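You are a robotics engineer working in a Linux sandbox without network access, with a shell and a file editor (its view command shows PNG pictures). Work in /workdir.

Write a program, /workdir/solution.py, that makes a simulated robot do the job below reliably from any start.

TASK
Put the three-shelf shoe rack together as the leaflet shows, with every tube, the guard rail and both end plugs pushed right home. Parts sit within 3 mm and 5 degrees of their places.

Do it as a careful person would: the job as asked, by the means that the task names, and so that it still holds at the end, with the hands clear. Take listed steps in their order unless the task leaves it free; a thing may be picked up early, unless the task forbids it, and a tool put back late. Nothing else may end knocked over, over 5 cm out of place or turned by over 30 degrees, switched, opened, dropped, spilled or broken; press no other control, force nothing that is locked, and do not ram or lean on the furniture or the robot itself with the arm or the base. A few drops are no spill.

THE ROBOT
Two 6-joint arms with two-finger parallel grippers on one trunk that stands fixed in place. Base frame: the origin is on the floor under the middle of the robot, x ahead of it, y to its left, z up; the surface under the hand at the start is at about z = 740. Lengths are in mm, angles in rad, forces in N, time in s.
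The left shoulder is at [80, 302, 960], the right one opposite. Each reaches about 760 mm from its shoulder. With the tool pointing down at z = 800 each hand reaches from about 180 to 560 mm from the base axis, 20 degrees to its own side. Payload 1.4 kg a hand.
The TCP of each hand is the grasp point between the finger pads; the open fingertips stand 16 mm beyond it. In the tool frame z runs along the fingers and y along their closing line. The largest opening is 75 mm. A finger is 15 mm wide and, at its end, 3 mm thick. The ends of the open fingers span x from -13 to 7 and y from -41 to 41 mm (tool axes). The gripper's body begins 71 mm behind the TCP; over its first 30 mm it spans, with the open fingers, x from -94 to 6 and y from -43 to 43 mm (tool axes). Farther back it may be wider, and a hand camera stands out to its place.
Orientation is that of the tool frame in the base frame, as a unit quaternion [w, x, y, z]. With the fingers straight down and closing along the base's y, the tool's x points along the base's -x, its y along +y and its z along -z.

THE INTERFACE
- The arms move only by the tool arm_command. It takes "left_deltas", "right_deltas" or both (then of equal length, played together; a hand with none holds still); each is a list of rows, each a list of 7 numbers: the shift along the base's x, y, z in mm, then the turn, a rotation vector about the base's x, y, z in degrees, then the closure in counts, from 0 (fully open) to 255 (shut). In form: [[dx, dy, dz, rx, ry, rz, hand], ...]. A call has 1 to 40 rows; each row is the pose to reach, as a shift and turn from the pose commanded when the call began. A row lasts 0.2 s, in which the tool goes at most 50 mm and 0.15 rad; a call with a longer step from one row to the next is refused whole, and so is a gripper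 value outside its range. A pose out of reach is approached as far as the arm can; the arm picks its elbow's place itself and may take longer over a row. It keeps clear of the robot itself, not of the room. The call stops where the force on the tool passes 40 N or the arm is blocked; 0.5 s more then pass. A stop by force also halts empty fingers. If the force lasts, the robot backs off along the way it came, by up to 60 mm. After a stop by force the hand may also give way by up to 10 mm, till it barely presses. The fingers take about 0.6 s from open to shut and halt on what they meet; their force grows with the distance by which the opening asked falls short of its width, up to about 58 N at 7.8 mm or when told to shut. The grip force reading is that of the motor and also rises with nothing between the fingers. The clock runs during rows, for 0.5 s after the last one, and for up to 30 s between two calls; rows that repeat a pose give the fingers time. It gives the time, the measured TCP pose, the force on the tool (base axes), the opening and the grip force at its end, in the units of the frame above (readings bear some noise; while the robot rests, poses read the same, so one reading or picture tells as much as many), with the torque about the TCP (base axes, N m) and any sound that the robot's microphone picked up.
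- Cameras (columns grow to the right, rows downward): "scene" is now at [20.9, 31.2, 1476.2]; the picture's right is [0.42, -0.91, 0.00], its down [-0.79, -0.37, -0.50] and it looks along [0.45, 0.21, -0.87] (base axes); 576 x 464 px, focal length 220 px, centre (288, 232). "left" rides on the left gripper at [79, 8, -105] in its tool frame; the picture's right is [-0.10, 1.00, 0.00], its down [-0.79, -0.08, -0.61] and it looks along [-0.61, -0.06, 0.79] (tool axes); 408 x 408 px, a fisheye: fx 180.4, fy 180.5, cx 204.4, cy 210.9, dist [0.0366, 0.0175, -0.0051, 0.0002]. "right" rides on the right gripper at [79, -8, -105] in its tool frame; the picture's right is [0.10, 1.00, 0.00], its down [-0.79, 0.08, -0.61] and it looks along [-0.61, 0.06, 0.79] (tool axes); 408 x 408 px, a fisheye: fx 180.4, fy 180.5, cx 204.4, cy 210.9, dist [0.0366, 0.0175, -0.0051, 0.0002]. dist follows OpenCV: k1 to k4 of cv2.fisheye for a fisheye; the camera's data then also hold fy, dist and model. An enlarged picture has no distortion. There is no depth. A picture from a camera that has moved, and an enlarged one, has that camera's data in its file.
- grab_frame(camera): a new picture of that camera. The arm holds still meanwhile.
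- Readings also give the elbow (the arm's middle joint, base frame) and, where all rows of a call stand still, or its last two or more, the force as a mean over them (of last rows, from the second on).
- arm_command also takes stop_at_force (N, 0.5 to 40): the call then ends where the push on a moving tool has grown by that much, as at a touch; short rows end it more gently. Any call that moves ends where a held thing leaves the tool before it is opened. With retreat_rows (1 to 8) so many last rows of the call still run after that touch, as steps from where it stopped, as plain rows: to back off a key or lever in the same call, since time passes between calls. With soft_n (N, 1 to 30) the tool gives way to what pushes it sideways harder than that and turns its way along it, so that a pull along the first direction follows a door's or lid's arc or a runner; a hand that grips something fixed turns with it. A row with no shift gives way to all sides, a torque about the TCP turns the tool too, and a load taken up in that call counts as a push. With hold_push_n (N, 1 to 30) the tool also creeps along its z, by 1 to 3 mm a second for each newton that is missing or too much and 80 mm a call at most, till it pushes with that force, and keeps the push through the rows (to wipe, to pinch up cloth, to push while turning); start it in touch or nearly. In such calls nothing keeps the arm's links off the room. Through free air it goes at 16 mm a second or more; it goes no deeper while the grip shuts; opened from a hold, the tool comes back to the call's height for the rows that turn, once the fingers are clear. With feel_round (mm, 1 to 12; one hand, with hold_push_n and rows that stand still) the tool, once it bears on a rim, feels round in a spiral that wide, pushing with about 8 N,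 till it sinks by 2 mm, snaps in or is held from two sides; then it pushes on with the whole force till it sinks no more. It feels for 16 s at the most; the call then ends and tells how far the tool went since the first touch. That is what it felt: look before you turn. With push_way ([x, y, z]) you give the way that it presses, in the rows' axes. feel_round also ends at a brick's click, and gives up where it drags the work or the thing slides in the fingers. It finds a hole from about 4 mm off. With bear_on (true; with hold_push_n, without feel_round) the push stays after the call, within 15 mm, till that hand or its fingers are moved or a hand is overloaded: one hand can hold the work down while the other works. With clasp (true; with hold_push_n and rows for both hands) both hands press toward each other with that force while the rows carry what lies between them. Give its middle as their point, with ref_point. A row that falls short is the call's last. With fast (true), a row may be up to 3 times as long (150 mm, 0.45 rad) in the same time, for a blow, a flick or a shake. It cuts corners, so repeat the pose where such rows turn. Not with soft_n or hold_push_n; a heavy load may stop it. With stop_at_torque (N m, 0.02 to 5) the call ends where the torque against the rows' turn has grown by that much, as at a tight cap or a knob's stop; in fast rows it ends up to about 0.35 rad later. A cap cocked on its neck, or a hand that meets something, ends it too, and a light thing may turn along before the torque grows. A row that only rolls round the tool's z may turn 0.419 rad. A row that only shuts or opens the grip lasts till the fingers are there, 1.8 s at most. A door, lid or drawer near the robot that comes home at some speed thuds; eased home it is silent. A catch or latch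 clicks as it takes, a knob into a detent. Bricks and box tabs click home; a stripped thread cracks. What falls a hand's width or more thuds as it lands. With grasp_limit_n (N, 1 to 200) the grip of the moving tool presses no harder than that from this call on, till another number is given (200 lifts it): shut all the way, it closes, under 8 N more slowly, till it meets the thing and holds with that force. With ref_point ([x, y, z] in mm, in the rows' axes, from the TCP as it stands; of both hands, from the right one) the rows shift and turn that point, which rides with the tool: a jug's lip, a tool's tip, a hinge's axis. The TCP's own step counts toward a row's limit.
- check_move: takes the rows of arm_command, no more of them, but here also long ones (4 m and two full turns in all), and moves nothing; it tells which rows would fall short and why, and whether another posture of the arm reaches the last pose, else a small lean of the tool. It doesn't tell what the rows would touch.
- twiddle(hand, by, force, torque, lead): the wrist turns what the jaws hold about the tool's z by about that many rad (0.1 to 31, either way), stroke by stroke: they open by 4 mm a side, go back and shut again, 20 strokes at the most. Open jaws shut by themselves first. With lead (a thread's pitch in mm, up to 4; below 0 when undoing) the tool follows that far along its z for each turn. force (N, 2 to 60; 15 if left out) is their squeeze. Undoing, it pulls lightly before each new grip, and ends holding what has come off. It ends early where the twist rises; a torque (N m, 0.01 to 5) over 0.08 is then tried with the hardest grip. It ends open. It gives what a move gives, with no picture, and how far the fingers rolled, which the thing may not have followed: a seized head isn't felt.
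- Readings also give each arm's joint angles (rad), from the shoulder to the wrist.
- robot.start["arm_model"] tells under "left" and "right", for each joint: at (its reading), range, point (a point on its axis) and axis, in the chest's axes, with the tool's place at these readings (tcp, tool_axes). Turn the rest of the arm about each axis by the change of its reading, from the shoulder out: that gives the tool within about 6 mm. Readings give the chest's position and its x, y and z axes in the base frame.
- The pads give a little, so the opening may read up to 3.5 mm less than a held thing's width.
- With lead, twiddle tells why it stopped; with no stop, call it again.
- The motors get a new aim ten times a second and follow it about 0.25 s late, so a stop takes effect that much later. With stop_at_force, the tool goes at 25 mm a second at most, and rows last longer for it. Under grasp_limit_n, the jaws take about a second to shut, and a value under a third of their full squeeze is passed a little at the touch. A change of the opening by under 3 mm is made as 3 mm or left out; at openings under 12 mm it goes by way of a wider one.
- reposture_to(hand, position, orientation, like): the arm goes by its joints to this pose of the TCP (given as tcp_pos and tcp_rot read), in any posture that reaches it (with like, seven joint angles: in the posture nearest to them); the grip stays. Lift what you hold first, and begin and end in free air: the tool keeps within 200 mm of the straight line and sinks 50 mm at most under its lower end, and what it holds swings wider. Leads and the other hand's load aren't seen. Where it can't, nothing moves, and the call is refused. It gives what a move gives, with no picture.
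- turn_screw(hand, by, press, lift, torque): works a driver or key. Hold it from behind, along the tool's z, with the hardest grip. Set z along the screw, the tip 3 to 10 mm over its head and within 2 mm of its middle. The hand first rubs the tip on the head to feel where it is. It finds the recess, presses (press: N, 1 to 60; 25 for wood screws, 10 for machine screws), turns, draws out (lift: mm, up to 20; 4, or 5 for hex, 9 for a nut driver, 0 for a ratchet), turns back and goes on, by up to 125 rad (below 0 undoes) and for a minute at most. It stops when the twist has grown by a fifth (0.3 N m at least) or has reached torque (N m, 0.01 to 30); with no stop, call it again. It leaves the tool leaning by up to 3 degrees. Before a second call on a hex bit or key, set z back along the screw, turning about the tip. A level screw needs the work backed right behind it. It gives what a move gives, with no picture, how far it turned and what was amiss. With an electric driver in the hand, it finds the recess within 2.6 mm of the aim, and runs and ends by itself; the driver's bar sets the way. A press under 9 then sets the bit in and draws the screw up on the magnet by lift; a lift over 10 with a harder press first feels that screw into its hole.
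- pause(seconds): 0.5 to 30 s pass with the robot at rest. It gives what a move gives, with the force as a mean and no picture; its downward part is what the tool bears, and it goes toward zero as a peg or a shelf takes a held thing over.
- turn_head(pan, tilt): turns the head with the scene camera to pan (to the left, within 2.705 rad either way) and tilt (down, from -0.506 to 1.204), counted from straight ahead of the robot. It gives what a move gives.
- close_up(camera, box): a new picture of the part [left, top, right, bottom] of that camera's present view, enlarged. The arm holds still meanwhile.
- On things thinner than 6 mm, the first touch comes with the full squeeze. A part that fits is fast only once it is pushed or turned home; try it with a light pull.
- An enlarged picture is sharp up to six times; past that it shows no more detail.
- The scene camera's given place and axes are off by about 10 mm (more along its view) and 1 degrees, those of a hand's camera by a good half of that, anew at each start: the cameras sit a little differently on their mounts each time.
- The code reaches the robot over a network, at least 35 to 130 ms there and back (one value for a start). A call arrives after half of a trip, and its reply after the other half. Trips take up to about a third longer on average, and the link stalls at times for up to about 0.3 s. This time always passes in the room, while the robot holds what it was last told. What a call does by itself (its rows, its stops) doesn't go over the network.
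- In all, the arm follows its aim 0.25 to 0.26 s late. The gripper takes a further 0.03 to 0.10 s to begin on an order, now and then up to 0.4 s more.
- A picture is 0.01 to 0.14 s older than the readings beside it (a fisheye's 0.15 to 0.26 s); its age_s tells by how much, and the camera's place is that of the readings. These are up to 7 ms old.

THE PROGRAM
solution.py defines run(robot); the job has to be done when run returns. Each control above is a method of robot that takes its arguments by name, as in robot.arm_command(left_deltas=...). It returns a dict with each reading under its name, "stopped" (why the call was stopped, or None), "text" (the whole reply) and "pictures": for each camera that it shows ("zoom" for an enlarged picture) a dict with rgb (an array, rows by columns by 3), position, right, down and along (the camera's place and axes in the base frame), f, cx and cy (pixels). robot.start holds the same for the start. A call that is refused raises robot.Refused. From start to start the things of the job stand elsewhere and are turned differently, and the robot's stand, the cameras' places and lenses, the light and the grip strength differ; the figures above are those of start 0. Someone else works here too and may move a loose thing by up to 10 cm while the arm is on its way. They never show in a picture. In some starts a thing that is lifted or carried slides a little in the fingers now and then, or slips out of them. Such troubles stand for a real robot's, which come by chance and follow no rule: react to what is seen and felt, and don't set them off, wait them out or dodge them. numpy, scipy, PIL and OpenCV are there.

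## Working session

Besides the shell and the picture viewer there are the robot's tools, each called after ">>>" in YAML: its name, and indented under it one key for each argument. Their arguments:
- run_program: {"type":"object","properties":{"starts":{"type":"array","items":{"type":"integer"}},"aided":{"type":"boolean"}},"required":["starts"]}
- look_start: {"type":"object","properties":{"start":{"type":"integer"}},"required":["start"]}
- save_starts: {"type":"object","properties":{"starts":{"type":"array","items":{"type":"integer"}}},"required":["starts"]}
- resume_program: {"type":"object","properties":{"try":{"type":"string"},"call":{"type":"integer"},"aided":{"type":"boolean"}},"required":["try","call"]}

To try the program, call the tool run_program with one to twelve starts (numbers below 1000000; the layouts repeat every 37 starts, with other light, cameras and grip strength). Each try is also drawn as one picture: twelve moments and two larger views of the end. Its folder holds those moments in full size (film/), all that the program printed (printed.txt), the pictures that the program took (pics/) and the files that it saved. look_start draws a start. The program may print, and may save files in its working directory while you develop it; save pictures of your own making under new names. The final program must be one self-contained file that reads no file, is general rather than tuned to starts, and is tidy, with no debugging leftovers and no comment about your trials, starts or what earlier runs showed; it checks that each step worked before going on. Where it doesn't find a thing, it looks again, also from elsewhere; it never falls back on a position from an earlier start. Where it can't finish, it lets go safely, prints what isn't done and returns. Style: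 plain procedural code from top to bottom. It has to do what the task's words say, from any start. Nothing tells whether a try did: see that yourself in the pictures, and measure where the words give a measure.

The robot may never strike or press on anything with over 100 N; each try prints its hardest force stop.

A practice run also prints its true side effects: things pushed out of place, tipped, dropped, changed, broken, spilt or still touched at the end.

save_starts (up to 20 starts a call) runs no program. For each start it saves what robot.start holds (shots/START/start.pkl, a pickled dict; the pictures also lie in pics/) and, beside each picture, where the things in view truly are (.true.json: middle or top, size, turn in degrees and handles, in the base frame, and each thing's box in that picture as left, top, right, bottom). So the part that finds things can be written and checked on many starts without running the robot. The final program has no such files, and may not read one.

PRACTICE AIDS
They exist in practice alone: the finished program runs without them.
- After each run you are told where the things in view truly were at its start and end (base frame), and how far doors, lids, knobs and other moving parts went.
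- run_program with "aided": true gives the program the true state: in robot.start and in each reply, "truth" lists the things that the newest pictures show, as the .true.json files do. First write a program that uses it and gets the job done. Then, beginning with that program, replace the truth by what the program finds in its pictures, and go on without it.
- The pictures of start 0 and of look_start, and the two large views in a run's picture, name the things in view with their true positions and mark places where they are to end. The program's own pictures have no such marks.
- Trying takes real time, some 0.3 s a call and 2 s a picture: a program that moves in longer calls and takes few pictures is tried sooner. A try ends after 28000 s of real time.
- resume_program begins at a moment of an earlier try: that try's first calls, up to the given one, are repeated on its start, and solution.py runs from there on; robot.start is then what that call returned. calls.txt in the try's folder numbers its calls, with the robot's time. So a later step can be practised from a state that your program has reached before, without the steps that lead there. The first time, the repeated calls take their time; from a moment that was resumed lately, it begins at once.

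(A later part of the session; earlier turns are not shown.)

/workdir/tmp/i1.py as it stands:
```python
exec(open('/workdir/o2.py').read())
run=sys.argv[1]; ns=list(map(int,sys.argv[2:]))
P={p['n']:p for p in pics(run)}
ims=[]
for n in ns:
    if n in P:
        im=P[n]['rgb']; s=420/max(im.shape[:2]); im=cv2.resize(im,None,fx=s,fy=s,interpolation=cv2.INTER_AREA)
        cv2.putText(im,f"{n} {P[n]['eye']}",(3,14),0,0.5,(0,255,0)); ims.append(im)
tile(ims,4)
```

>>> run_program:
  starts: [25,27,29,30,31,32,33,34,35,36]

```text
start 25: the program ran to its end; ended at 1061 s after 570 calls; force stops 0; side effects: none; picture: runs/049_start25/film.png
truly, at the start (base frame, mm): printed rack shelf middle [658.0, 362.0, 759.0], turned -89.0 degrees; printed rack shelf middle [553.0, 770.0, 759.0], turned 1.0 degrees; printed rack shelf middle [565.0, -58.0, 759.0], turned 0.0 degrees; upright rack tube middle [409.0, 294.0, 833.0], turned -90.0 degrees; upright rack tube middle [409.0, 243.0, 833.0], turned -90.0 degrees; upright rack tube middle [409.0, 191.0, 833.0], turned -90.0 degrees; upright rack tube middle [409.0, 138.0, 833.0], turned -90.0 degrees; upright rack tube middle [465.0, 294.0, 833.0], turned -90.0 degrees; upright rack tube middle [465.0, 242.0, 833.0], turned -90.0 degrees; upright rack tube middle [465.0, 191.0, 833.0], turned -90.0 degrees; upright rack tube middle [465.0, 138.0, 833.0], turned -90.0 degrees; stiff rack panel middle [359.0, 465.0, 812.0], turned -90.0 degrees; stiff rack panel middle [396.0, 465.0, 812.0], turned -90.0 degrees; stiff rack panel middle [433.0, 465.0, 812.0], turned -90.0 degrees; stiff rack panel middle [470.0, 465.0, 812.0], turned -90.0 degrees; rack end plug middle [359.0, 260.0, 766.0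], turned -90.0 degrees
truly, at the end (base frame, mm): printed rack shelf middle [617.0, 299.0, 759.0], turned -90.0 degrees; printed rack shelf middle [617.0, 299.0, 926.0], turned -90.0 degrees; printed rack shelf middle [616.0, 299.0, 1093.0], turned -90.0 degrees; stiff rack panel middle [616.0, 511.0, 839.0], turned -180.0 degrees; stiff rack panel middle [616.0, 512.0, 1006.0], turned -180.0 degrees; stiff rack panel middle [617.0, 88.0, 1006.0], turned -180.0 degrees; stiff rack panel middle [618.0, 88.0, 839.0], turned -180.0 degrees; rack end plug middle [502.0, 511.0, 1110.0], turned -69.0 degrees; rack end plug middle [503.0, 88.0, 1110.0], turned -94.0 degrees; bent guard rail middle [731.0, 300.0, 1134.0], turned -90.0 degrees; small red t-shirt middle [521.0, -315.0, 776.0], its own corners (two of the hem, then the upper outer ends) [[525.0, -394.0, 745.0], [517.0, -322.0, 745.0], [619.0, -266.0, 745.0], [444.0, -370.0, 745.0]], the middle of its top edge [544.0, -231.0, 749.0], 20% lying open
The rack is put together.

start 27: the program ran to its end; ended at 1083 s after 594 calls; force stops 0; side effects: none; picture: runs/049_start27/film.png
truly, at the start (base frame, mm): printed rack shelf middle [658.0, 354.0, 759.0], turned -92.0 degrees; printed rack shelf middle [579.0, 767.0, 759.0], turned -2.0 degrees; printed rack shelf middle [550.0, -70.0, 759.0], turned 0.0 degrees; upright rack tube middle [409.0, 298.0, 833.0], turned -93.0 degrees; upright rack tube middle [407.0, 247.0, 833.0], turned -93.0 degrees; upright rack tube middle [404.0, 195.0, 833.0], turned -93.0 degrees; upright rack tube middle [401.0, 143.0, 833.0], turned -93.0 degrees; upright rack tube middle [465.0, 295.0, 833.0], turned -93.0 degrees; upright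 rack tube middle [462.0, 243.0, 833.0], turned -93.0 degrees; upright rack tube middle [459.0, 192.0, 833.0], turned -93.0 degrees; upright rack tube middle [456.0, 140.0, 833.0], turned -93.0 degrees; stiff rack panel middle [369.0, 472.0, 812.0], turned -93.0 degrees; stiff rack panel middle [406.0, 470.0, 812.0], turned -93.0 degrees; stiff rack panel middle [443.0, 467.0, 812.0], turned -93.0 degrees; stiff rack panel middle [480.0, 465.0, 812.0], turned -93.0 degrees; rack end plug middle [357.0, 267.0, 766.0], turned -93.0 degrees
truly, at the end (base frame, mm): printed rack shelf middle [624.0, 291.0, 759.0], turned -92.0 degrees; printed rack shelf middle [624.0, 291.0, 926.0], turned -92.0 degrees; printed rack shelf middle [625.0, 291.0, 1093.0], turned -92.0 degrees; stiff rack panel middle [632.0, 502.0, 839.0], turned 178.0 degrees; stiff rack panel middle [634.0, 503.0, 1006.0], turned 178.0 degrees; stiff rack panel middle [616.0, 79.0, 1006.0], turned 178.0 degrees; stiff rack panel middle [616.0, 79.0, 839.0], turned 178.0 degrees; rack end plug middle [502.0, 85.0, 1110.0], turned -114.0 degrees; rack end plug middle [520.0, 508.0, 1110.0], turned -62.0 degrees; bent guard rail middle [739.0, 286.0, 1134.0], turned -92.0 degrees
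The rack is put together.

start 29: the program ran to its end; ended at 1088 s after 587 calls; force stops 0; side effects: none; picture: runs/049_start29/film.png
truly, at the start (base frame, mm): printed rack shelf middle [601.0, 351.0, 759.0], turned -92.0 degrees; printed rack shelf middle [523.0, 764.0, 759.0], turned -2.0 degrees; printed rack shelf middle [488.0, -62.0, 759.0], turned 0.0 degrees; upright rack tube middle [359.0, 294.0, 833.0], turned -90.0 degrees; upright rack tube middle [359.0, 243.0, 833.0], turned -90.0 degrees; upright rack tube middle [359.0, 191.0, 833.0], turned -90.0 degrees; upright rack tube middle [359.0, 138.0, 833.0], turned -90.0 degrees; upright rack tube middle [415.0, 294.0, 833.0], turned -90.0 degrees; upright rack tube middle [415.0, 242.0, 833.0], turned -90.0 degrees; upright rack tube middle [415.0, 191.0, 833.0], turned -90.0 degrees; upright rack tube middle [415.0, 138.0, 833.0], turned -90.0 degrees; stiff rack panel middle [309.0, 465.0, 812.0], turned -90.0 degrees; stiff rack panel middle [346.0, 465.0, 812.0], turned -90.0 degrees; stiff rack panel middle [383.0, 465.0, 812.0], turned -90.0 degrees; stiff rack panel middle [420.0, 465.0, 812.0], turned -90.0 degrees; rack end plug middle [309.0, 260.0, 766.0], turned -90.0 degrees
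truly, at the end (base frame, mm): printed rack shelf middle [583.0, 304.0, 759.0], turned -89.0 degrees; printed rack shelf middle [583.0, 304.0, 926.0], turned -89.0 degrees; printed rack shelf middle [584.0, 304.0, 1093.0], turned -89.0 degrees; stiff rack panel middle [579.0, 516.0, 839.0], turned -179.0 degrees; stiff rack panel middle [580.0, 516.0, 1006.0], turned -179.0 degrees; stiff rack panel middle [586.0, 93.0, 1006.0], turned -179.0 degrees; stiff rack panel middle [586.0, 92.0, 839.0], turned -179.0 degrees; rack end plug middle [467.0, 514.0, 1110.0], turned -32.0 degrees; rack end plug middle [473.0, 91.0, 1110.0], turned -60.0 degrees; bent guard rail middle [698.0, 306.0, 1134.0], turned -89.0 degrees; small red t-shirt middle [471.0, -315.0, 776.0], its own corners (two of the hem, then the upper outer ends) [[475.0, -394.0, 745.0], [467.0, -322.0, 745.0], [569.0, -266.0, 745.0], [394.0, -370.0, 745.0]], the middle of its top edge [494.0, -231.0, 749.0], 20% lying open; washing basket middle [480.0, -318.0, 785.0], turned 0.0 degrees
The rack is put together.

start 30: the program ran to its end; ended at 1043 s after 553 calls; force stops 0; side effects: none; picture: runs/049_start30/film.png
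truly, at the start (base frame, mm): printed rack shelf middle [628.0, 332.0, 759.0], turned -89.0 degrees; printed rack shelf middle [528.0, 741.0, 759.0], turned 1.0 degrees; printed rack shelf middle [503.0, -64.0, 759.0], turned 0.0 degrees; upright rack tube middle [359.0, 294.0, 833.0], turned -90.0 degrees; upright rack tube middle [359.0, 243.0, 833.0], turned -90.0 degrees; upright rack tube middle [359.0, 191.0, 833.0], turned -90.0 degrees; upright rack tube middle [359.0, 138.0, 833.0], turned -90.0 degrees; upright rack tube middle [415.0, 294.0, 833.0], turned -90.0 degrees; upright rack tube middle [415.0, 242.0, 833.0], turned -90.0 degrees; upright rack tube middle [415.0, 191.0, 833.0], turned -90.0 degrees; upright rack tube middle [415.0, 138.0, 833.0], turned -90.0 degrees; stiff rack panel middle [309.0, 465.0, 812.0], turned -90.0 degrees; stiff rack panel middle [346.0, 465.0, 812.0], turned -90.0 degrees; stiff rack panel middle [383.0, 465.0, 812.0], turned -90.0 degrees; stiff rack panel middle [420.0, 465.0, 812.0], turned -90.0 degrees; rack end plug middle [309.0, 260.0, 766.0], turned -90.0 degrees
truly, at the end (base frame, mm): printed rack shelf middle [586.0, 309.0, 759.0], turned -90.0 degrees; printed rack shelf middle [586.0, 309.0, 926.0], turned -90.0 degrees; printed rack shelf middle [586.0, 309.0, 1093.0], turned -90.0 degrees; stiff rack panel middle [584.0, 521.0, 839.0], turned -180.0 degrees; stiff rack panel middle [585.0, 521.0, 1006.0], turned -180.0 degrees; stiff rack panel middle [587.0, 97.0, 1006.0], turned -180.0 degrees; stiff rack panel middle [587.0, 97.0, 839.0], turned -180.0 degrees; rack end plug middle [471.0, 520.0, 1110.0], turned -21.0 degrees; rack end plug middle [473.0, 98.0, 1110.0], turned -62.0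 degrees; bent guard rail middle [700.0, 310.0, 1134.0], turned -90.0 degrees; small red t-shirt middle [471.0, -315.0, 776.0], its own corners (two of the hem, then the upper outer ends) [[475.0, -394.0, 745.0], [467.0, -322.0, 745.0], [569.0, -266.0, 745.0], [394.0, -370.0, 745.0]], the middle of its top edge [494.0, -231.0, 749.0], 20% lying open; washing basket middle [480.0, -318.0, 785.0], turned 0.0 degrees
The rack is put together.

start 31: the program ran to its end; ended at 1059 s after 569 calls; force stops 0; side effects: none; picture: runs/049_start31/film.png
truly, at the start (base frame, mm): printed rack shelf middle [554.0, 363.0, 759.0], turned -88.0 degrees; printed rack shelf middle [444.0, 769.0, 759.0], turned 2.0 degrees; printed rack shelf middle [456.0, -64.0, 759.0], turned 0.0 degrees; upright rack tube middle [309.0, 294.0, 833.0], turned -90.0 degrees; upright rack tube middle [309.0, 243.0, 833.0], turned -90.0 degrees; upright rack tube middle [309.0, 191.0, 833.0], turned -90.0 degrees; upright rack tube middle [309.0, 139.0, 833.0], turned -90.0 degrees; upright rack tube middle [365.0, 294.0, 833.0], turned -90.0 degrees; upright rack tube middle [365.0, 242.0, 833.0], turned -90.0 degrees; upright rack tube middle [365.0, 191.0, 833.0], turned -90.0 degrees; upright rack tube middle [365.0, 138.0, 833.0], turned -90.0 degrees; stiff rack panel middle [258.0, 466.0, 812.0], turned -90.0 degrees; stiff rack panel middle [296.0, 465.0, 812.0], turned -90.0 degrees; stiff rack panel middle [333.0, 465.0, 812.0], turned -90.0 degrees; stiff rack panel middle [370.0, 465.0, 812.0], turned -90.0 degrees; rack end plug middle [259.0, 260.0, 766.0], turned -90.0 degrees
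truly, at the end (base frame, mm): printed rack shelf middle [552.0, 362.0, 759.0], turned -88.0 degrees; printed rack shelf middle [552.0, 362.0, 926.0], turned -88.0 degrees; printed rack shelf middle [552.0, 361.0, 1093.0], turned -88.0 degrees; stiff rack panel middle [544.0, 573.0, 839.0], turned -178.0 degrees; stiff rack panel middle [544.0, 573.0, 1006.0], turned -178.0 degrees; stiff rack panel middle [559.0, 150.0, 1006.0], turned -178.0 degrees; stiff rack panel middle [560.0, 150.0, 839.0], turned -178.0 degrees; rack end plug middle [446.0, 146.0, 1110.0], turned -41.0 degrees; rack end plug middle [431.0, 569.0, 1110.0], turned 20.0 degrees; bent guard rail middle [666.0, 365.0, 1134.0], turned -88.0 degrees; small red t-shirt middle [421.0, -315.0, 776.0], its own corners (two of the hem, then the upper outer ends) [[425.0, -394.0, 745.0], [417.0, -322.0, 745.0], [519.0, -266.0, 745.0], [344.0, -370.0, 745.0]], the middle of its top edge [444.0, -231.0, 749.0], 20% lying open; washing basket middle [430.0, -318.0, 785.0], turned 0.0 degrees; rack parts board middle [295.0, 340.0, 759.0], turned -90.0 degrees
The rack is put together.

start 32: the program ran to its end; ended at 965 s after 523 calls; force stops 0; side effects: none; picture: runs/049_start32/film.png
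truly, at the start (base frame, mm): printed rack shelf middle [557.0, 347.0, 759.0], turned -89.0 degrees; printed rack shelf middle [455.0, 755.0, 759.0], turned 1.0 degrees; printed rack shelf middle [414.0, -60.0, 759.0], turned 1.0 degrees; upright rack tube middle [309.0, 300.0, 833.0], turned -91.0 degrees; upright rack tube middle [308.0, 249.0, 833.0], turned -91.0 degrees; upright rack tube middle [307.0, 197.0, 833.0], turned -91.0 degrees; upright rack tube middle [306.0, 144.0, 833.0], turned -91.0 degrees; upright rack tube middle [365.0, 299.0, 833.0], turned -91.0 degrees; upright rack tube middle [364.0, 247.0, 833.0], turned -91.0 degrees; upright rack tube middle [363.0, 195.0, 833.0], turned -91.0 degrees; upright rack tube middle [362.0, 143.0, 833.0], turned -91.0 degrees; stiff rack panel middle [262.0, 472.0, 812.0], turned -91.0 degrees; stiff rack panel middle [300.0, 471.0, 812.0], turned -91.0 degrees; stiff rack panel middle [337.0, 470.0, 812.0], turned -91.0 degrees; stiff rack panel middle [374.0, 470.0, 812.0], turned -91.0 degrees; rack end plug middle [258.0, 267.0, 766.0], turned -91.0 degrees
truly, at the end (base frame, mm): printed rack shelf middle [558.0, 301.0, 759.0], turned -91.0 degrees; printed rack shelf middle [558.0, 301.0, 926.0], turned -91.0 degrees; printed rack shelf middle [414.0, -60.0, 759.0], turned 1.0 degrees; upright rack tube middle [670.0, 88.0, 1009.0], turned -56.0 degrees; upright rack tube middle [442.0, 91.0, 1009.0], turned -89.0 degrees; upright rack tube middle [442.0, 91.0, 842.0], turned -105.0 degrees; upright rack tube middle [675.0, 511.0, 1009.0], turned -37.0 degrees; upright rack tube middle [447.0, 514.0, 1009.0], turned -48.0 degrees; stiff rack panel middle [561.0, 513.0, 839.0], turned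 179.0 degrees; stiff rack panel middle [561.0, 513.0, 1006.0], turned 179.0 degrees; stiff rack panel middle [556.0, 89.0, 1006.0], turned 179.0 degrees; stiff rack panel middle [556.0, 89.0, 839.0], turned 179.0 degrees; rack end plug middle [259.0, 267.0, 766.0], turned -91.0 degrees; rack end plug middle [257.0, 187.0, 766.0], turned -91.0 degrees; bent guard rail middle [222.0, 348.0, 792.0], turned -91.0 degrees; small red t-shirt middle [421.0, -315.0, 776.0], its own corners (two of the hem, then the upper outer ends) [[425.0, -394.0, 745.0], [417.0, -322.0, 745.0], [519.0, -266.0, 745.0], [344.0, -370.0, 745.0]], the middle of its top edge [444.0, -231.0, 749.0], 20% lying open
Stopped, as the fingers do not get hold of a part. Not done: the top shelf, the guard rail, the end plugs.

start 33: the program ran to its end; ended at 1064 s after 567 calls; force stops 0; side effects: none; picture: runs/049_start33/film.png
truly, at the start (base frame, mm): printed rack shelf middle [612.0, 346.0, 759.0], turned -87.0 degrees; printed rack shelf middle [498.0, 751.0, 759.0], turned 3.0 degrees; printed rack shelf middle [500.0, -70.0, 759.0], turned 0.0 degrees; upright rack tube middle [359.0, 294.0, 833.0], turned -90.0 degrees; upright rack tube middle [359.0, 243.0, 833.0], turned -90.0 degrees; upright rack tube middle [359.0, 191.0, 833.0], turned -90.0 degrees; upright rack tube middle [359.0, 138.0, 833.0], turned -90.0 degrees; upright rack tube middle [415.0, 294.0, 833.0], turned -90.0 degrees; upright rack tube middle [415.0, 242.0, 833.0], turned -90.0 degrees; upright rack tube middle [415.0, 191.0, 833.0], turned -90.0 degrees; upright rack tube middle [415.0, 138.0, 833.0], turned -90.0 degrees; stiff rack panel middle [309.0, 465.0, 812.0], turned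 -90.0 degrees; stiff rack panel middle [346.0, 465.0, 812.0], turned -90.0 degrees; stiff rack panel middle [383.0, 465.0, 812.0], turned -90.0 degrees; stiff rack panel middle [420.0, 465.0, 812.0], turned -90.0 degrees; rack end plug middle [309.0, 260.0, 766.0], turned -90.0 degrees
truly, at the end (base frame, mm): printed rack shelf middle [578.0, 290.0, 759.0], turned -91.0 degrees; printed rack shelf middle [577.0, 290.0, 926.0], turned -91.0 degrees; printed rack shelf middle [576.0, 290.0, 1093.0], turned -91.0 degrees; upright rack tube middle [467.0, 504.0, 1009.0], turned -64.0 degrees; stiff rack panel middle [582.0, 502.0, 839.0], turned 179.0 degrees; stiff rack panel middle [582.0, 502.0, 1006.0], turned 179.0 degrees; stiff rack panel middle [573.0, 79.0, 1006.0], turned 179.0 degrees; stiff rack panel middle [573.0, 78.0, 839.0], turned 179.0 degrees; rack end plug middle [467.0, 504.0, 1110.0], turned -35.0 degrees; rack end plug middle [458.0, 81.0, 1110.0], turned -77.0 degrees; bent guard rail middle [690.0, 288.0, 1134.0], turned -91.0 degrees; small red t-shirt middle [471.0, -315.0, 776.0], its own corners (two of the hem, then the upper outer ends) [[475.0, -394.0, 745.0], [467.0, -322.0, 745.0], [569.0, -266.0, 745.0], [394.0, -370.0, 745.0]], the middle of its top edge [494.0, -231.0, 749.0], 20% lying open; washing basket middle [480.0, -318.0, 785.0], turned 0.0 degrees; rack parts board middle [345.0, 340.0, 759.0], turned -90.0 degrees
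The rack is put together.

start 34: the program ran to its end; ended at 1077 s after 549 calls; force stops 0; side effects: none; picture: runs/049_start34/film.png
truly, at the start (base frame, mm): printed rack shelf middle [602.0, 345.0, 759.0], turned -92.0 degrees; printed rack shelf middle [519.0, 758.0, 759.0], turned -2.0 degrees; printed rack shelf middle [500.0, -70.0, 759.0], turned 0.0 degrees; upright rack tube middle [359.0, 294.0, 833.0], turned -90.0 degrees; upright rack tube middle [359.0, 243.0, 833.0], turned -90.0 degrees; upright rack tube middle [359.0, 191.0, 833.0], turned -90.0 degrees; upright rack tube middle [359.0, 138.0, 833.0], turned -90.0 degrees; upright rack tube middle [415.0, 294.0, 833.0], turned -90.0 degrees; upright rack tube middle [415.0, 242.0, 833.0], turned -90.0 degrees; upright rack tube middle [415.0, 191.0, 833.0], turned -90.0 degrees; upright rack tube middle [415.0, 138.0, 833.0], turned -90.0 degrees; stiff rack panel middle [309.0, 465.0, 812.0], turned -90.0 degrees; stiff rack panel middle [346.0, 465.0, 812.0], turned -90.0 degrees; stiff rack panel middle [383.0, 465.0, 812.0], turned -90.0 degrees; stiff rack panel middle [420.0, 465.0, 812.0], turned -90.0 degrees; rack end plug middle [309.0, 260.0, 766.0], turned -90.0 degrees
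truly, at the end (base frame, mm): printed rack shelf middle [566.0, 303.0, 759.0], turned -89.0 degrees; printed rack shelf middle [566.0, 304.0, 926.0], turned -89.0 degrees; printed rack shelf middle [566.0, 304.0, 1093.0], turned -89.0 degrees; stiff rack panel middle [563.0, 515.0, 839.0], turned -179.0 degrees; stiff rack panel middle [563.0, 515.0, 1006.0], turned -179.0 degrees; stiff rack panel middle [568.0, 92.0, 1006.0], turned -179.0 degrees; stiff rack panel middle [569.0, 92.0, 839.0], turned -179.0 degrees; rack end plug middle [454.0, 91.0, 1110.0], turned -77.0 degrees; rack end plug middle [449.0, 514.0, 1110.0], turned -31.0 degrees; bent guard rail middle [679.0, 305.0, 1134.0], turned -89.0 degrees; small red t-shirt middle [471.0, -315.0, 776.0], its own corners (two of the hem, then the upper outer ends) [[475.0, -394.0, 745.0], [467.0, -322.0, 745.0], [569.0, -266.0, 745.0], [394.0, -370.0, 745.0]], the middle of its top edge [494.0, -231.0, 749.0], 20% lying open; washing basket middle [480.0, -318.0, 785.0], turned 0.0 degrees
The rack is put together.

start 35: the program ran to its end; ended at 689 s after 451 calls; force stops 0; side effects: none; picture: runs/049_start35/film.png
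truly, at the start (base frame, mm): printed rack shelf middle [502.0, 361.0, 759.0], turned -88.0 degrees; printed rack shelf middle [395.0, 769.0, 759.0], turned 2.0 degrees; printed rack shelf middle [400.0, -70.0, 759.0], turned 0.0 degrees; upright rack tube middle [259.0, 294.0, 833.0], turned -90.0 degrees; upright rack tube middle [259.0, 243.0, 833.0], turned -90.0 degrees; upright rack tube middle [259.0, 191.0, 833.0], turned -90.0 degrees; upright rack tube middle [259.0, 138.0, 833.0], turned -90.0 degrees; upright rack tube middle [315.0, 294.0, 833.0], turned -90.0 degrees; upright rack tube middle [315.0, 242.0, 833.0], turned -90.0 degrees; upright rack tube middle [315.0, 191.0, 833.0], turned -90.0 degrees; upright rack tube middle [315.0, 138.0, 833.0], turned -90.0 degrees; stiff rack panel middle [209.0, 465.0, 812.0], turned -90.0 degrees; stiff rack panel middle [246.0, 466.0, 812.0], turned -90.0 degrees; stiff rack panel middle [283.0, 465.0, 812.0], turned -90.0 degrees; stiff rack panel middle [320.0, 465.0, 812.0], turned -90.0 degrees; rack end plug middle [209.0, 260.0, 766.0], turned -90.0 degrees
truly, at the end (base frame, mm): printed rack shelf middle [500.0, 362.0, 759.0], turned -89.0 degrees; printed rack shelf middle [501.0, 362.0, 926.0], turned -89.0 degrees; printed rack shelf middle [400.0, -70.0, 759.0], turned 0.0 degrees; upright rack tube middle [389.0, 149.0, 842.0], turned -84.0 degrees; upright rack tube middle [618.0, 151.0, 1009.0], turned -58.0 degrees; upright rack tube middle [390.0, 148.0, 1009.0], turned -75.0 degrees; upright rack tube middle [613.0, 575.0, 1009.0], turned -22.0 degrees; upright rack tube middle [385.0, 571.0, 1009.0], turned -28.0 degrees; stiff rack panel middle [499.0, 574.0, 839.0], turned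 -179.0 degrees; stiff rack panel middle [246.0, 466.0, 812.0], turned -90.0 degrees; stiff rack panel middle [504.0, 149.0, 1006.0], turned -179.0 degrees; stiff rack panel middle [503.0, 150.0, 839.0], turned -179.0 degrees; rack end plug middle [209.0, 260.0, 766.0], turned -90.0 degrees; rack end plug middle [209.0, 180.0, 766.0], turned -90.0 degrees; bent guard rail middle [171.0, 340.0, 792.0], turned -90.0 degrees; small red t-shirt middle [371.0, -315.0, 776.0], its own corners (two of the hem, then the upper outer ends) [[375.0, -394.0, 745.0], [367.0, -322.0, 745.0], [469.0, -266.0, 745.0], [294.0, -370.0, 745.0]], the middle of its top edge [394.0, -231.0, 749.0], 20% lying open
Stopped, as no panel is found that can be brought to the rack. Not done: the upper panels, the top shelf, the guard rail, the end plugs.

start 36: the program ran to its end; ended at 1155 s after 632 calls; force stops 0; side effects: none; picture: runs/049_start36/film.png
truly, at the start (base frame, mm): printed rack shelf middle [673.0, 335.0, 759.0], turned -92.0 degrees; printed rack shelf middle [591.0, 748.0, 759.0], turned -2.0 degrees; printed rack shelf middle [550.0, -70.0, 759.0], turned 0.0 degrees; upright rack tube middle [409.0, 294.0, 833.0], turned -90.0 degrees; upright rack tube middle [409.0, 243.0, 833.0], turned -90.0 degrees; upright rack tube middle [409.0, 191.0, 833.0], turned -90.0 degrees; upright rack tube middle [409.0, 138.0, 833.0], turned -90.0 degrees; upright rack tube middle [465.0, 294.0, 833.0], turned -90.0 degrees; upright rack tube middle [465.0, 242.0, 833.0], turned -90.0 degrees; upright rack tube middle [465.0, 191.0, 833.0], turned -90.0 degrees; upright rack tube middle [465.0, 138.0, 833.0], turned -90.0 degrees; stiff rack panel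 middle [359.0, 465.0, 812.0], turned -90.0 degrees; stiff rack panel middle [396.0, 465.0, 812.0], turned -90.0 degrees; stiff rack panel middle [433.0, 465.0, 812.0], turned -90.0 degrees; stiff rack panel middle [470.0, 465.0, 812.0], turned -90.0 degrees; rack end plug middle [359.0, 260.0, 766.0], turned -90.0 degrees
truly, at the end (base frame, mm): printed rack shelf middle [617.0, 298.0, 759.0], turned -90.0 degrees; printed rack shelf middle [618.0, 297.0, 926.0], turned -90.0 degrees; printed rack shelf middle [618.0, 297.0, 1093.0], turned -90.0 degrees; stiff rack panel middle [618.0, 509.0, 839.0], turned 180.0 degrees; stiff rack panel middle [618.0, 86.0, 1006.0], turned 180.0 degrees; stiff rack panel middle [618.0, 508.0, 1006.0], turned 180.0 degrees; stiff rack panel middle [617.0, 86.0, 839.0], turned 180.0 degrees; rack end plug middle [504.0, 86.0, 1110.0], turned -108.0 degrees; rack end plug middle [505.0, 509.0, 1110.0], turned -57.0 degrees; bent guard rail middle [733.0, 297.0, 1134.0], turned -90.0 degrees; small red t-shirt middle [521.0, -315.0, 776.0], its own corners (two of the hem, then the upper outer ends) [[525.0, -394.0, 745.0], [517.0, -322.0, 745.0], [619.0, -266.0, 745.0], [444.0, -370.0, 745.0]], the middle of its top edge [544.0, -231.0, 749.0], 20% lying open
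The rack is put together.
```

```bash
cd /workdir
for s in 25 27 29 30 31 32 33 34 35 36; do echo "== $s"; grep "MISHAP\|failed\|  !\|Traceback\|STOP" runs/049_start$s/trace.txt | cut -c1-260 | head -7; done; grep "plan\|meeting\|CHECK\|bar " runs/049_start35/trace.txt | cut -c1-150; grep -h "deeper" runs/049_*/trace.txt | tr -d '[]' | awk '{print int($4+0), int($6+0)}' | sort | uniq -c | sort -k3n | tr '\n' ';'
```

```text
== 25
[198 342s] MISHAP panel goes up again
== 27
== 29
[208 358s] MISHAP panel goes up again
== 30
== 31
[290 512s] grip failed 24.40 [ 2.61 -2.26  9.33]
[292 515s] MISHAP the fingers do not get hold of a part
[458 843s] MISHAP the rail is not to be seen
== 32
[414 764s]   ! arm_command None ["right hand out of reach, approached as far as the arm can: row 4 (row 4: the arm would meet the robot's body; short by 5.0 mm and 0.0 rad)"]
[414 764s] grip failed 27.80 [ 0.22  0.95 20.87]
[416 766s] MISHAP the fingers do not get hold of a part
[435 802s]   ! arm_command None ["right hand out of reach, approached as far as the arm can: row 4 (row 4: the arm would meet the robot's body; short by 8.0 mm and 0.0 rad)"]
[435 802s] grip failed 27.80 [ 1.21  0.13 18.62]
[437 805s] MISHAP the fingers do not get hold of a part
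[456 840s]   ! arm_command None ["right hand out of reach, approached as far as the arm can: row 4 (row 4: the arm would meet the robot's body; short by 11.0 mm and 0.0 rad)"]
== 33
== 34
== 35
[212 360s] MISHAP panel is not down [np.False_, np.False_]
[386 665s] MISHAP no panel is found that can be brought to the rack
[399 665s] MISHAP no panel is found that can be brought to the rack
[412 665s] MISHAP no panel is found that can be brought to the rack
[425 665s] MISHAP no panel is found that can be brought to the rack
[438 665s] MISHAP no panel is found that can be brought to the rack
[451 665s] MISHAP no panel is found that can be brought to the rack
== 36
[426 759s] MISHAP panel goes up again
[17 11s] bar 1.39 [173.5  339.27 828.5   -0.     0.     1.58]
[60 97s] CHECK ready at call 60 real 153
[61 97s] CHECK base_shelf at call 61 real 154
[61 97s] plan tube 0 3 (32, 50, 0) 0.96
[82 135s] plan tube 0 2 (32, 60, 0) 0.89
[103 172s] plan tube 0 1 (32, 45, 0) 0.91
[123 208s] plan tube 0 0 (32, 50, 0) 0.82
[150 252s] CHECK lower_tubes at call 150 real 349
[152 252s] plan panel 2 65.00 -6.00 [-114.73    0.07  -11.64] 0.84
[182 305s] plan panel 2 50.00 -6.00 [-115.06    0.1   -11.85] 0.89
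[237 399s] CHECK lower_panels at call 237 real 590
[261 449s] CHECK middle_shelf at call 261 real 665
[261 449s] plan tube 1 3 (32, 35, 0) 0.88
[286 494s] plan tube 1 2 (32, 50, 0) 1.00
[306 527s] plan tube 1 1 (32, 25, 0) 0.84
[328 567s] plan tube 1 0 (32, 50, 0) 0.94
[356 615s] CHECK upper_tubes at call 356 real 929
[358 615s] plan panel 0 40.00 -11.00 [-116.17    0.4   -11.23] 0.84
      5 1 -20;     10 0 -20;      1 2 -19;      1 3 -19;      5 -1 -19;      5 1 -19;     31 0 -19;      2 2 -18;      7 0 -18;      8 1 -18;      1 1 -17;      1 2 -17;      2 0 -17;      1 1 -16;
```

```bash
cd /workdir && t() { echo "== $1"; awk -v a=$2 -v b=$3 '{k=substr($1,2)+0} k>=a && k<=b' runs/049_start$1/trace.txt | grep -v "see_shelf\|post " | cut -c1-$4; }; t 25 190 208 230; t 29 200 218 230; t 36 418 436 230; t 35 190 213 230; t 31 284 293 200; t 31 455 470 200
```

```text
== 25
[193 333s] panel sight 0.99 [-0.5   1.67  0.  ]|left sides 2.1 s1|left end 3.7 s0|scene sides 1.8 s5|scene end 3.3 s0|left edge 0.18 1.8 s- NO turn [-0.29 -0.8  -0.1 ] moved [ 2.06 -1.04  2.2 ] sd [1.3 0.4 1.5] moved [ 2.01 -1.41 
[197 340s] panel above [0.32 0.06 0.75] [-0.02 -0.06  3.27 -0.88 -1.35 14.1 ]
[198 342s] near sleeve [ 0.4  -0.7  -2.19 -0.55 -0.04 10.4 ]
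[198 342s] MISHAP panel goes up again
[199 345s] show panel [-15.29 -57.05   0.     0.     0.    -0.52] 0.90
[203 347s] panel sight 0.99 [0.71 0.48 0.  ]|left sides 2.0 s0|left end 3.7 s0|scene sides 1.9 s3|scene end 3.5 s0|left edge 0.23 3.0 s- NO turn [ 0.05 -0.01  0.02] moved [ 0.6  -0.54 -0.86] sd [1.3 0.4 1.5] moved [ 0.6  -0.45 -0.
[206 352s] panel above [0.11 0.16 0.73] [ 0.2  -0.16  3.29 -0.75 -0.63 15.81]
[207 354s] near sleeve [-0.36 -1.06 -4.23 -1.3  -1.88  7.97]
[208 354s] twist left edge 0.25 3.2 s- NO turn [0. 0. 0.] moved [0. 0. 0.] sd [ 0.2 12.   0.4]
== 29
[200 349s]   missed by left [ 3.21 -1.01  2.4 ] [-0.55 -0.55  0.33]
[202 349s] panel left sides 2.0 s1|left end 3.8 s0|scene sides 2.0 s1|scene end 3.8 s0|scene edge 0.81 -1.2 s0 turn [0.4  0.09 0.35] moved [2.28 0.5  0.61] sd [1.2 0.9 1.7] moved [2.95 1.7  0.27] sd [1.2 1.1 2.5]
[205 352s] panel sight 0.97 [-0.05 -0.04  0.  ]|left sides 2.0 s0|left end 3.9 s0|scene sides 1.7 s1|scene end 4.1 s0 turn [-0.07 -0.07 -0.03] moved [ 0.09 -0.05  0.  ] sd [1.4 0.3 1.7] moved [ 0.09 -0.16  0.29] sd [ 1.4 12.6  3.6
[207 356s] panel above [ 0.28 -0.07  0.68] [-0.    0.08  3.34 -0.86  1.26 14.89]
[208 358s] near sleeve [ 1.22  1.02 -1.33  0.32  1.57 11.25]
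[208 358s] MISHAP panel goes up again
[209 360s] show panel [-15.29 -57.05   0.     0.     0.    -0.52] 0.90
[212 364s] panel left sides 2.1 s0|left end 3.7 s0|scene sides 2.0 s0|scene end 3.8 s0|scene edge 0.76 -0.8 s0 turn [0.07 0.16 0.22] moved [0.02 0.59 0.29] sd [1.2 0.8 1.7] moved [ 0.46  1.36 -0.35] sd [1.2 1.1 2.5]
[215 367s] panel sight 0.99 [0.28 1.16 0.  ]|left sides 2.1 s0|left end 3.9 s0|scene sides 1.9 s3|scene end 4.0 s0 turn [-0.06  0.02 -0.11] moved [-1.08  0.11  1.56] sd [1.4 0.3 1.7] moved [-1.08 -0.32  1.5 ] sd [ 1.4 12.6  3.6]
== 36
[420 750s] panel down 0 7 [ 6.34 -1.87 -5.89  7.37  4.37  2.37]
[422 751s] twist left edge 0.68 1.2 s0 turn [0.   0.   0.31] moved [-0.03  1.25 -0.01] sd [0.2 0.8 0.4]
[425 758s] panel down 0 -7 [  3.76  -2.62  -6.07   4.66 -11.25   0.83]
[426 759s] MISHAP panel goes up again
[427 762s]   missed by left [ -6.79   3.82 -39.46] [ 3.93  6.63 -0.35]
[427 762s] show panel [ -3.89 -29.53   0.     0.     0.    -0.26] 0.95
[431 764s] panel sight 1.00 [-0.39 -2.25  0.  ]|left sides 1.5 s4|left end 3.2 s0|scene sides 2.2 s1|scene end 3.8 s1|left edge 0.71 6.2 s0 turn [-0.28 -0.09  1.5 ] moved [ 0.26 -0.62  0.95] sd [1.5 0.4 1.1] moved [0.22 5.35 1.34]
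[436 771s] panel above [-0.34 -0.56 -1.52] [-0.27  0.56  5.48  0.7  -0.05 16.11]
== 35
[194 326s] show panel [0. 0. 0. 0. 0. 0.] 1.00
[197 334s] panel sight 0.96 [-0.12 -0.71  0.  ]|left sides 2.2 s1|left end 4.2 s0|scene sides 2.1 s0|scene end 3.8 s1|scene edge 0.89 -2.5 s0 turn [ 0.42 -0.39  0.37] moved [1.98 1.55 1.64] sd [0.5 0.5 0.6] moved [1.91 2.99 3.18] 
[200 339s] panel above [ 0.31 -0.32  0.26] [-0.41  0.32  3.73 -0.46  1.04 13.83]
[201 342s] near sleeve [ 1.01  0.11 -6.79  0.9   0.13  5.18]
[202 342s] twist scene edge 0.77 -10.5 s1 turn [0.   0.   3.37] moved [-0.76 13.41 -0.07] sd [0.2 1.  0.4]
[205 348s] panel down 0 0 [ -0.27   2.36 -14.82  -0.13   3.55 -12.22]
[206 348s] twist scene edge 0.75 -2.0 s0 turn [0.   0.   0.63] moved [-0.13  2.52 -0.  ] sd [0.2 1.  0.4]
[207 351s] panel seated [2.46 1.47 2.71 2.42 1.98 5.56]
[209 355s]   missed by left [-1.54 -2.89 -2.62] [-1.01  0.6  -0.66]
[212 360s]   rims [0.04 0.  ]
[212 360s] wall scene end 4.3 s0|scene sides 1.3 s2 turn [-0.03 -0.02  3.32] moved [0.13 0.09 1.02] sd [0.7 0.7 0.9] moved [-0.45 13.31  1.11] sd [0.7 1.4 1.3]
[212 360s] MISHAP panel is not down [np.False_, np.False_]
== 31
[286 503s] plan tube 1 1 (32, 15, 0) 0.80
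[289 509s] there left sides 2.1 s10|left end 1.7 s0 turn [ 0.6  -0.07 -0.  ] moved [-0.05  3.47 -0.62] sd [1.4 0.3 0.4]
[290 512s] grip failed 24.40 [ 2.61 -2.26  9.33]
[292 515s] MISHAP the fingers do not get hold of a part
== 31
[455 843s] shelf sits [-0.37 -0.36 -0.78 -0.78 -0.6  -0.83 -0.62 -0.85  0.26 -0.56  0.36 -0.45]
[455 843s] CHECK top_shelf at call 455 real 1285
[458 843s] rail stands scene sides 0.2 s- NO|scene sides 0.1 s- NO|scene sides 1.8 s0|scene sides 0.7 s- NO turn [0.   0.   0.05] moved [-0.98  0.09  0.  ] sd [12.   0.6  1. ]
[458 843s] MISHAP the rail is not to be seen
[463 843s] bar 2.01 [226.62 352.26 828.5    0.    -0.     1.58]
[466 843s] rail stands scene sides 1.5 s4|scene sides 1.6 s13|scene sides 1.6 s4|scene sides 0.9 s12 turn [ 2.22 -0.01  0.07] moved [-0.76 -0.82  0.1 ] sd [0.4 0.3 0.9]
[466 843s] rail grips [0.   0.   0.   1.75 0.   0.  ] 1.00 [-110.    0.    0.] 60.00 0.82
[466 843s] meeting [-110.    0.    0.] [0. 0. 0.] [340.   0. 980.] 80.00 0.97
[470 854s] rail stands scene sides 1.5 s4|scene sides 1.5 s7|scene sides 1.7 s6|scene sides 1.0 s0 turn [0.43 0.   0.  ] moved [ 0.17 -0.22 -0.16] sd [0.3 0.3 0.9]
```

```bash
cd /workdir && t() { echo "== $1"; awk -v a=$2 -v b=$3 '{k=substr($1,2)+0} k>=a && k<=b' runs/049_start$1/trace.txt | grep -v "see_shelf" | cut -c1-$4; }; t 36 362 446 200; python3 tmp/i1.py 049_start35 196 197 202 206; cp tmp/a.png tmp/b.png
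```

```text
== 36
[362 658s] post scene mouth 1.00 s1|scene sides 1.7 s4 turn [-0.12 -0.08 -0.  ] moved [-1.3  -0.39 -0.  ] sd [0.5 0.4 0. ]
[363 658s] post scene mouth 1.00 s0|scene sides 2.0 s4 turn [-0.16 -0.02 -0.  ] moved [ 1.1  -0.38  0.  ] sd [0.4 0.2 0. ]
[364 658s] post scene mouth 1.00 s0|scene sides 1.9 s8 turn [-0.23 -0.02 -0.  ] moved [-0.07 -0.28 -0.  ] sd [0.5 0.2 0. ]
[364 658s] CHECK upper_tubes at call 364 real 1012
[365 658s] post scene mouth 1.00 s0|scene sides 2.0 s7 turn [-0.21 -0.03 -0.  ] moved [ 1.01 -0.28  0.  ] sd [0.4 0.2 0. ]
[366 658s] post scene mouth 1.00 s0|scene sides 1.9 s5 turn [-0.19 -0.02 -0.  ] moved [-0.28 -0.4  -0.  ] sd [0.5 0.2 0. ]
[366 658s] plan panel 1 25.00 -11.00 [-116.55    0.48  -11.84] 0.04
[367 658s] standing scene mouth 0.88 s0|scene mouth 0.74 s0|scene sides 2.3 s6 turn [-0.49 -0.02  0.26] moved [-0.34 -0.19  0.04] sd [0.4 0.4 0.5]
[370 667s] there left sides 1.6 s2|left end 3.3 s0 turn [ 1.08 -0.32  0.  ] moved [-0.28  0.46  0.11] sd [1.4 0.4 0.4]
[377 681s] show panel [ -3.89 -29.53   0.     0.     0.    -0.26] 0.95
[378 689s]   missed by left [ 3.41 -1.76  3.17] [-0.44 -0.39 -0.15]
[381 689s] panel sight 1.00 [2.56 1.85 0.  ]|left sides 1.4 s1|left end 2.7 s0|scene sides 2.2 s11|scene end 3.8 s0|left edge 0.70 3.2 s0 turn [ 0.03 -0.96  0.82] moved [ 6.27  0.23 -2.63] sd [1.5 0.4
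[386 697s] panel above [ 0.26 -0.44 -0.62] [-0.87  0.44  4.59 -0.04  1.04 18.04]
[387 699s] near sleeve [ 0.25 -0.82 -3.52  1.09 -0.18  9.73]
[388 699s] twist left edge 0.70 0.8 s0 turn [0.   0.   0.19] moved [ 0.    0.75 -0.01] sd [0.2 0.8 0.4]
[391 705s] panel down 0 0 [ 6.26 -2.96 -4.83  7.29 -3.11  4.62]
[393 707s] twist left edge 0.69 0.8 s0 turn [0.   0.   0.19] moved [ 0.    0.75 -0.01] sd [0.2 0.8 0.4]
[396 713s] panel down 0 0 [ 4.56 -4.04 -5.08  5.66 -4.1   2.54]
[398 715s] twist left edge 0.69 1.0 s0 turn [0.   0.   0.25] moved [ 0.01  1.   -0.01] sd [0.2 0.8 0.4]
[400 719s] panel down 0 3.50 [ 4.33 -3.54 -5.06  5.38  0.24  3.8 ]
[402 720s] twist left edge 0.70 0.8 s0 turn [0.   0.   0.19] moved [-0.01  0.75 -0.  ] sd [0.2 0.8 0.4]
[405 727s] panel down 0 -3.50 [ 7.02 -3.81 -5.76  7.87 -9.68  5.15]
[407 728s] twist left edge 0.69 1.0 s0 turn [0.   0.   0.25] moved [ 0.03  1.   -0.01] sd [0.2 0.8 0.4]
[410 734s] panel down 2.50 0 [ 8.56 -2.32 -5.83  9.64 -2.52  2.52]
[412 736s] twist left edge 0.70 0.8 s0 turn [0.   0.   0.19] moved [ 0.    0.75 -0.01] sd [0.2 0.8 0.4]
[415 742s] panel down -2.50 0 [ 3.2  -5.24 -6.09  4.23 -6.35  3.15]
[417 744s] twist left edge 0.69 1.0 s0 turn [0.   0.   0.25] moved [ 0.    1.   -0.01] sd [0.2 0.8 0.4]
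[420 750s] panel down 0 7 [ 6.34 -1.87 -5.89  7.37  4.37  2.37]
[422 751s] twist left edge 0.68 1.2 s0 turn [0.   0.   0.31] moved [-0.03  1.25 -0.01] sd [0.2 0.8 0.4]
[425 758s] panel down 0 -7 [  3.76  -2.62  -6.07   4.66 -11.25   0.83]
[426 759s] MISHAP panel goes up again
[427 762s]   missed by left [ -6.79   3.82 -39.46] [ 3.93  6.63 -0.35]
[427 762s] show panel [ -3.89 -29.53   0.     0.     0.    -0.26] 0.95
[431 764s] panel sight 1.00 [-0.39 -2.25  0.  ]|left sides 1.5 s4|left end 3.2 s0|scene sides 2.2 s1|scene end 3.8 s1|left edge 0.71 6.2 s0 turn [-0.28 -0.09  1.5 ] moved [ 0.26 -0.62  0.95] sd [1.5 0
[436 771s] panel above [-0.34 -0.56 -1.52] [-0.27  0.56  5.48  0.7  -0.05 16.11]
[437 773s] near sleeve [-0.49  0.1  -7.34  0.43 -0.42  4.36]
[438 773s] twist left edge 0.70 1.8 s0 turn [0.   0.   0.44] moved [ 0.01  1.75 -0.  ] sd [0.2 0.8 0.4]
[439 776s] panel down 0 0 [  0.6   -1.66 -18.36   1.81  -1.44 -15.93]
[440 776s] twist left edge 0.68 0.2 s0 turn [0.   0.   0.06] moved [ 0.    0.25 -0.  ] sd [0.2 0.8 0.4]
[441 779s] panel seated [ 2.03 -1.55 -1.83  2.01 -1.06  1.45]
[443 783s]   missed by left [ 0.03  0.15 -5.19] [ 0.28  0.66 -0.25]
[446 789s]   rims [0.96 1.  ]
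[446 789s] wall scene end 2.9 s0|scene sides 2.1 s5 turn [ 0.01 -0.04  0.13] moved [ 0.13 -0.4   0.71] sd [0.7 0.5 1.1] moved [0.13 0.13 0.89] sd [0.7 0.7 1.1]
```

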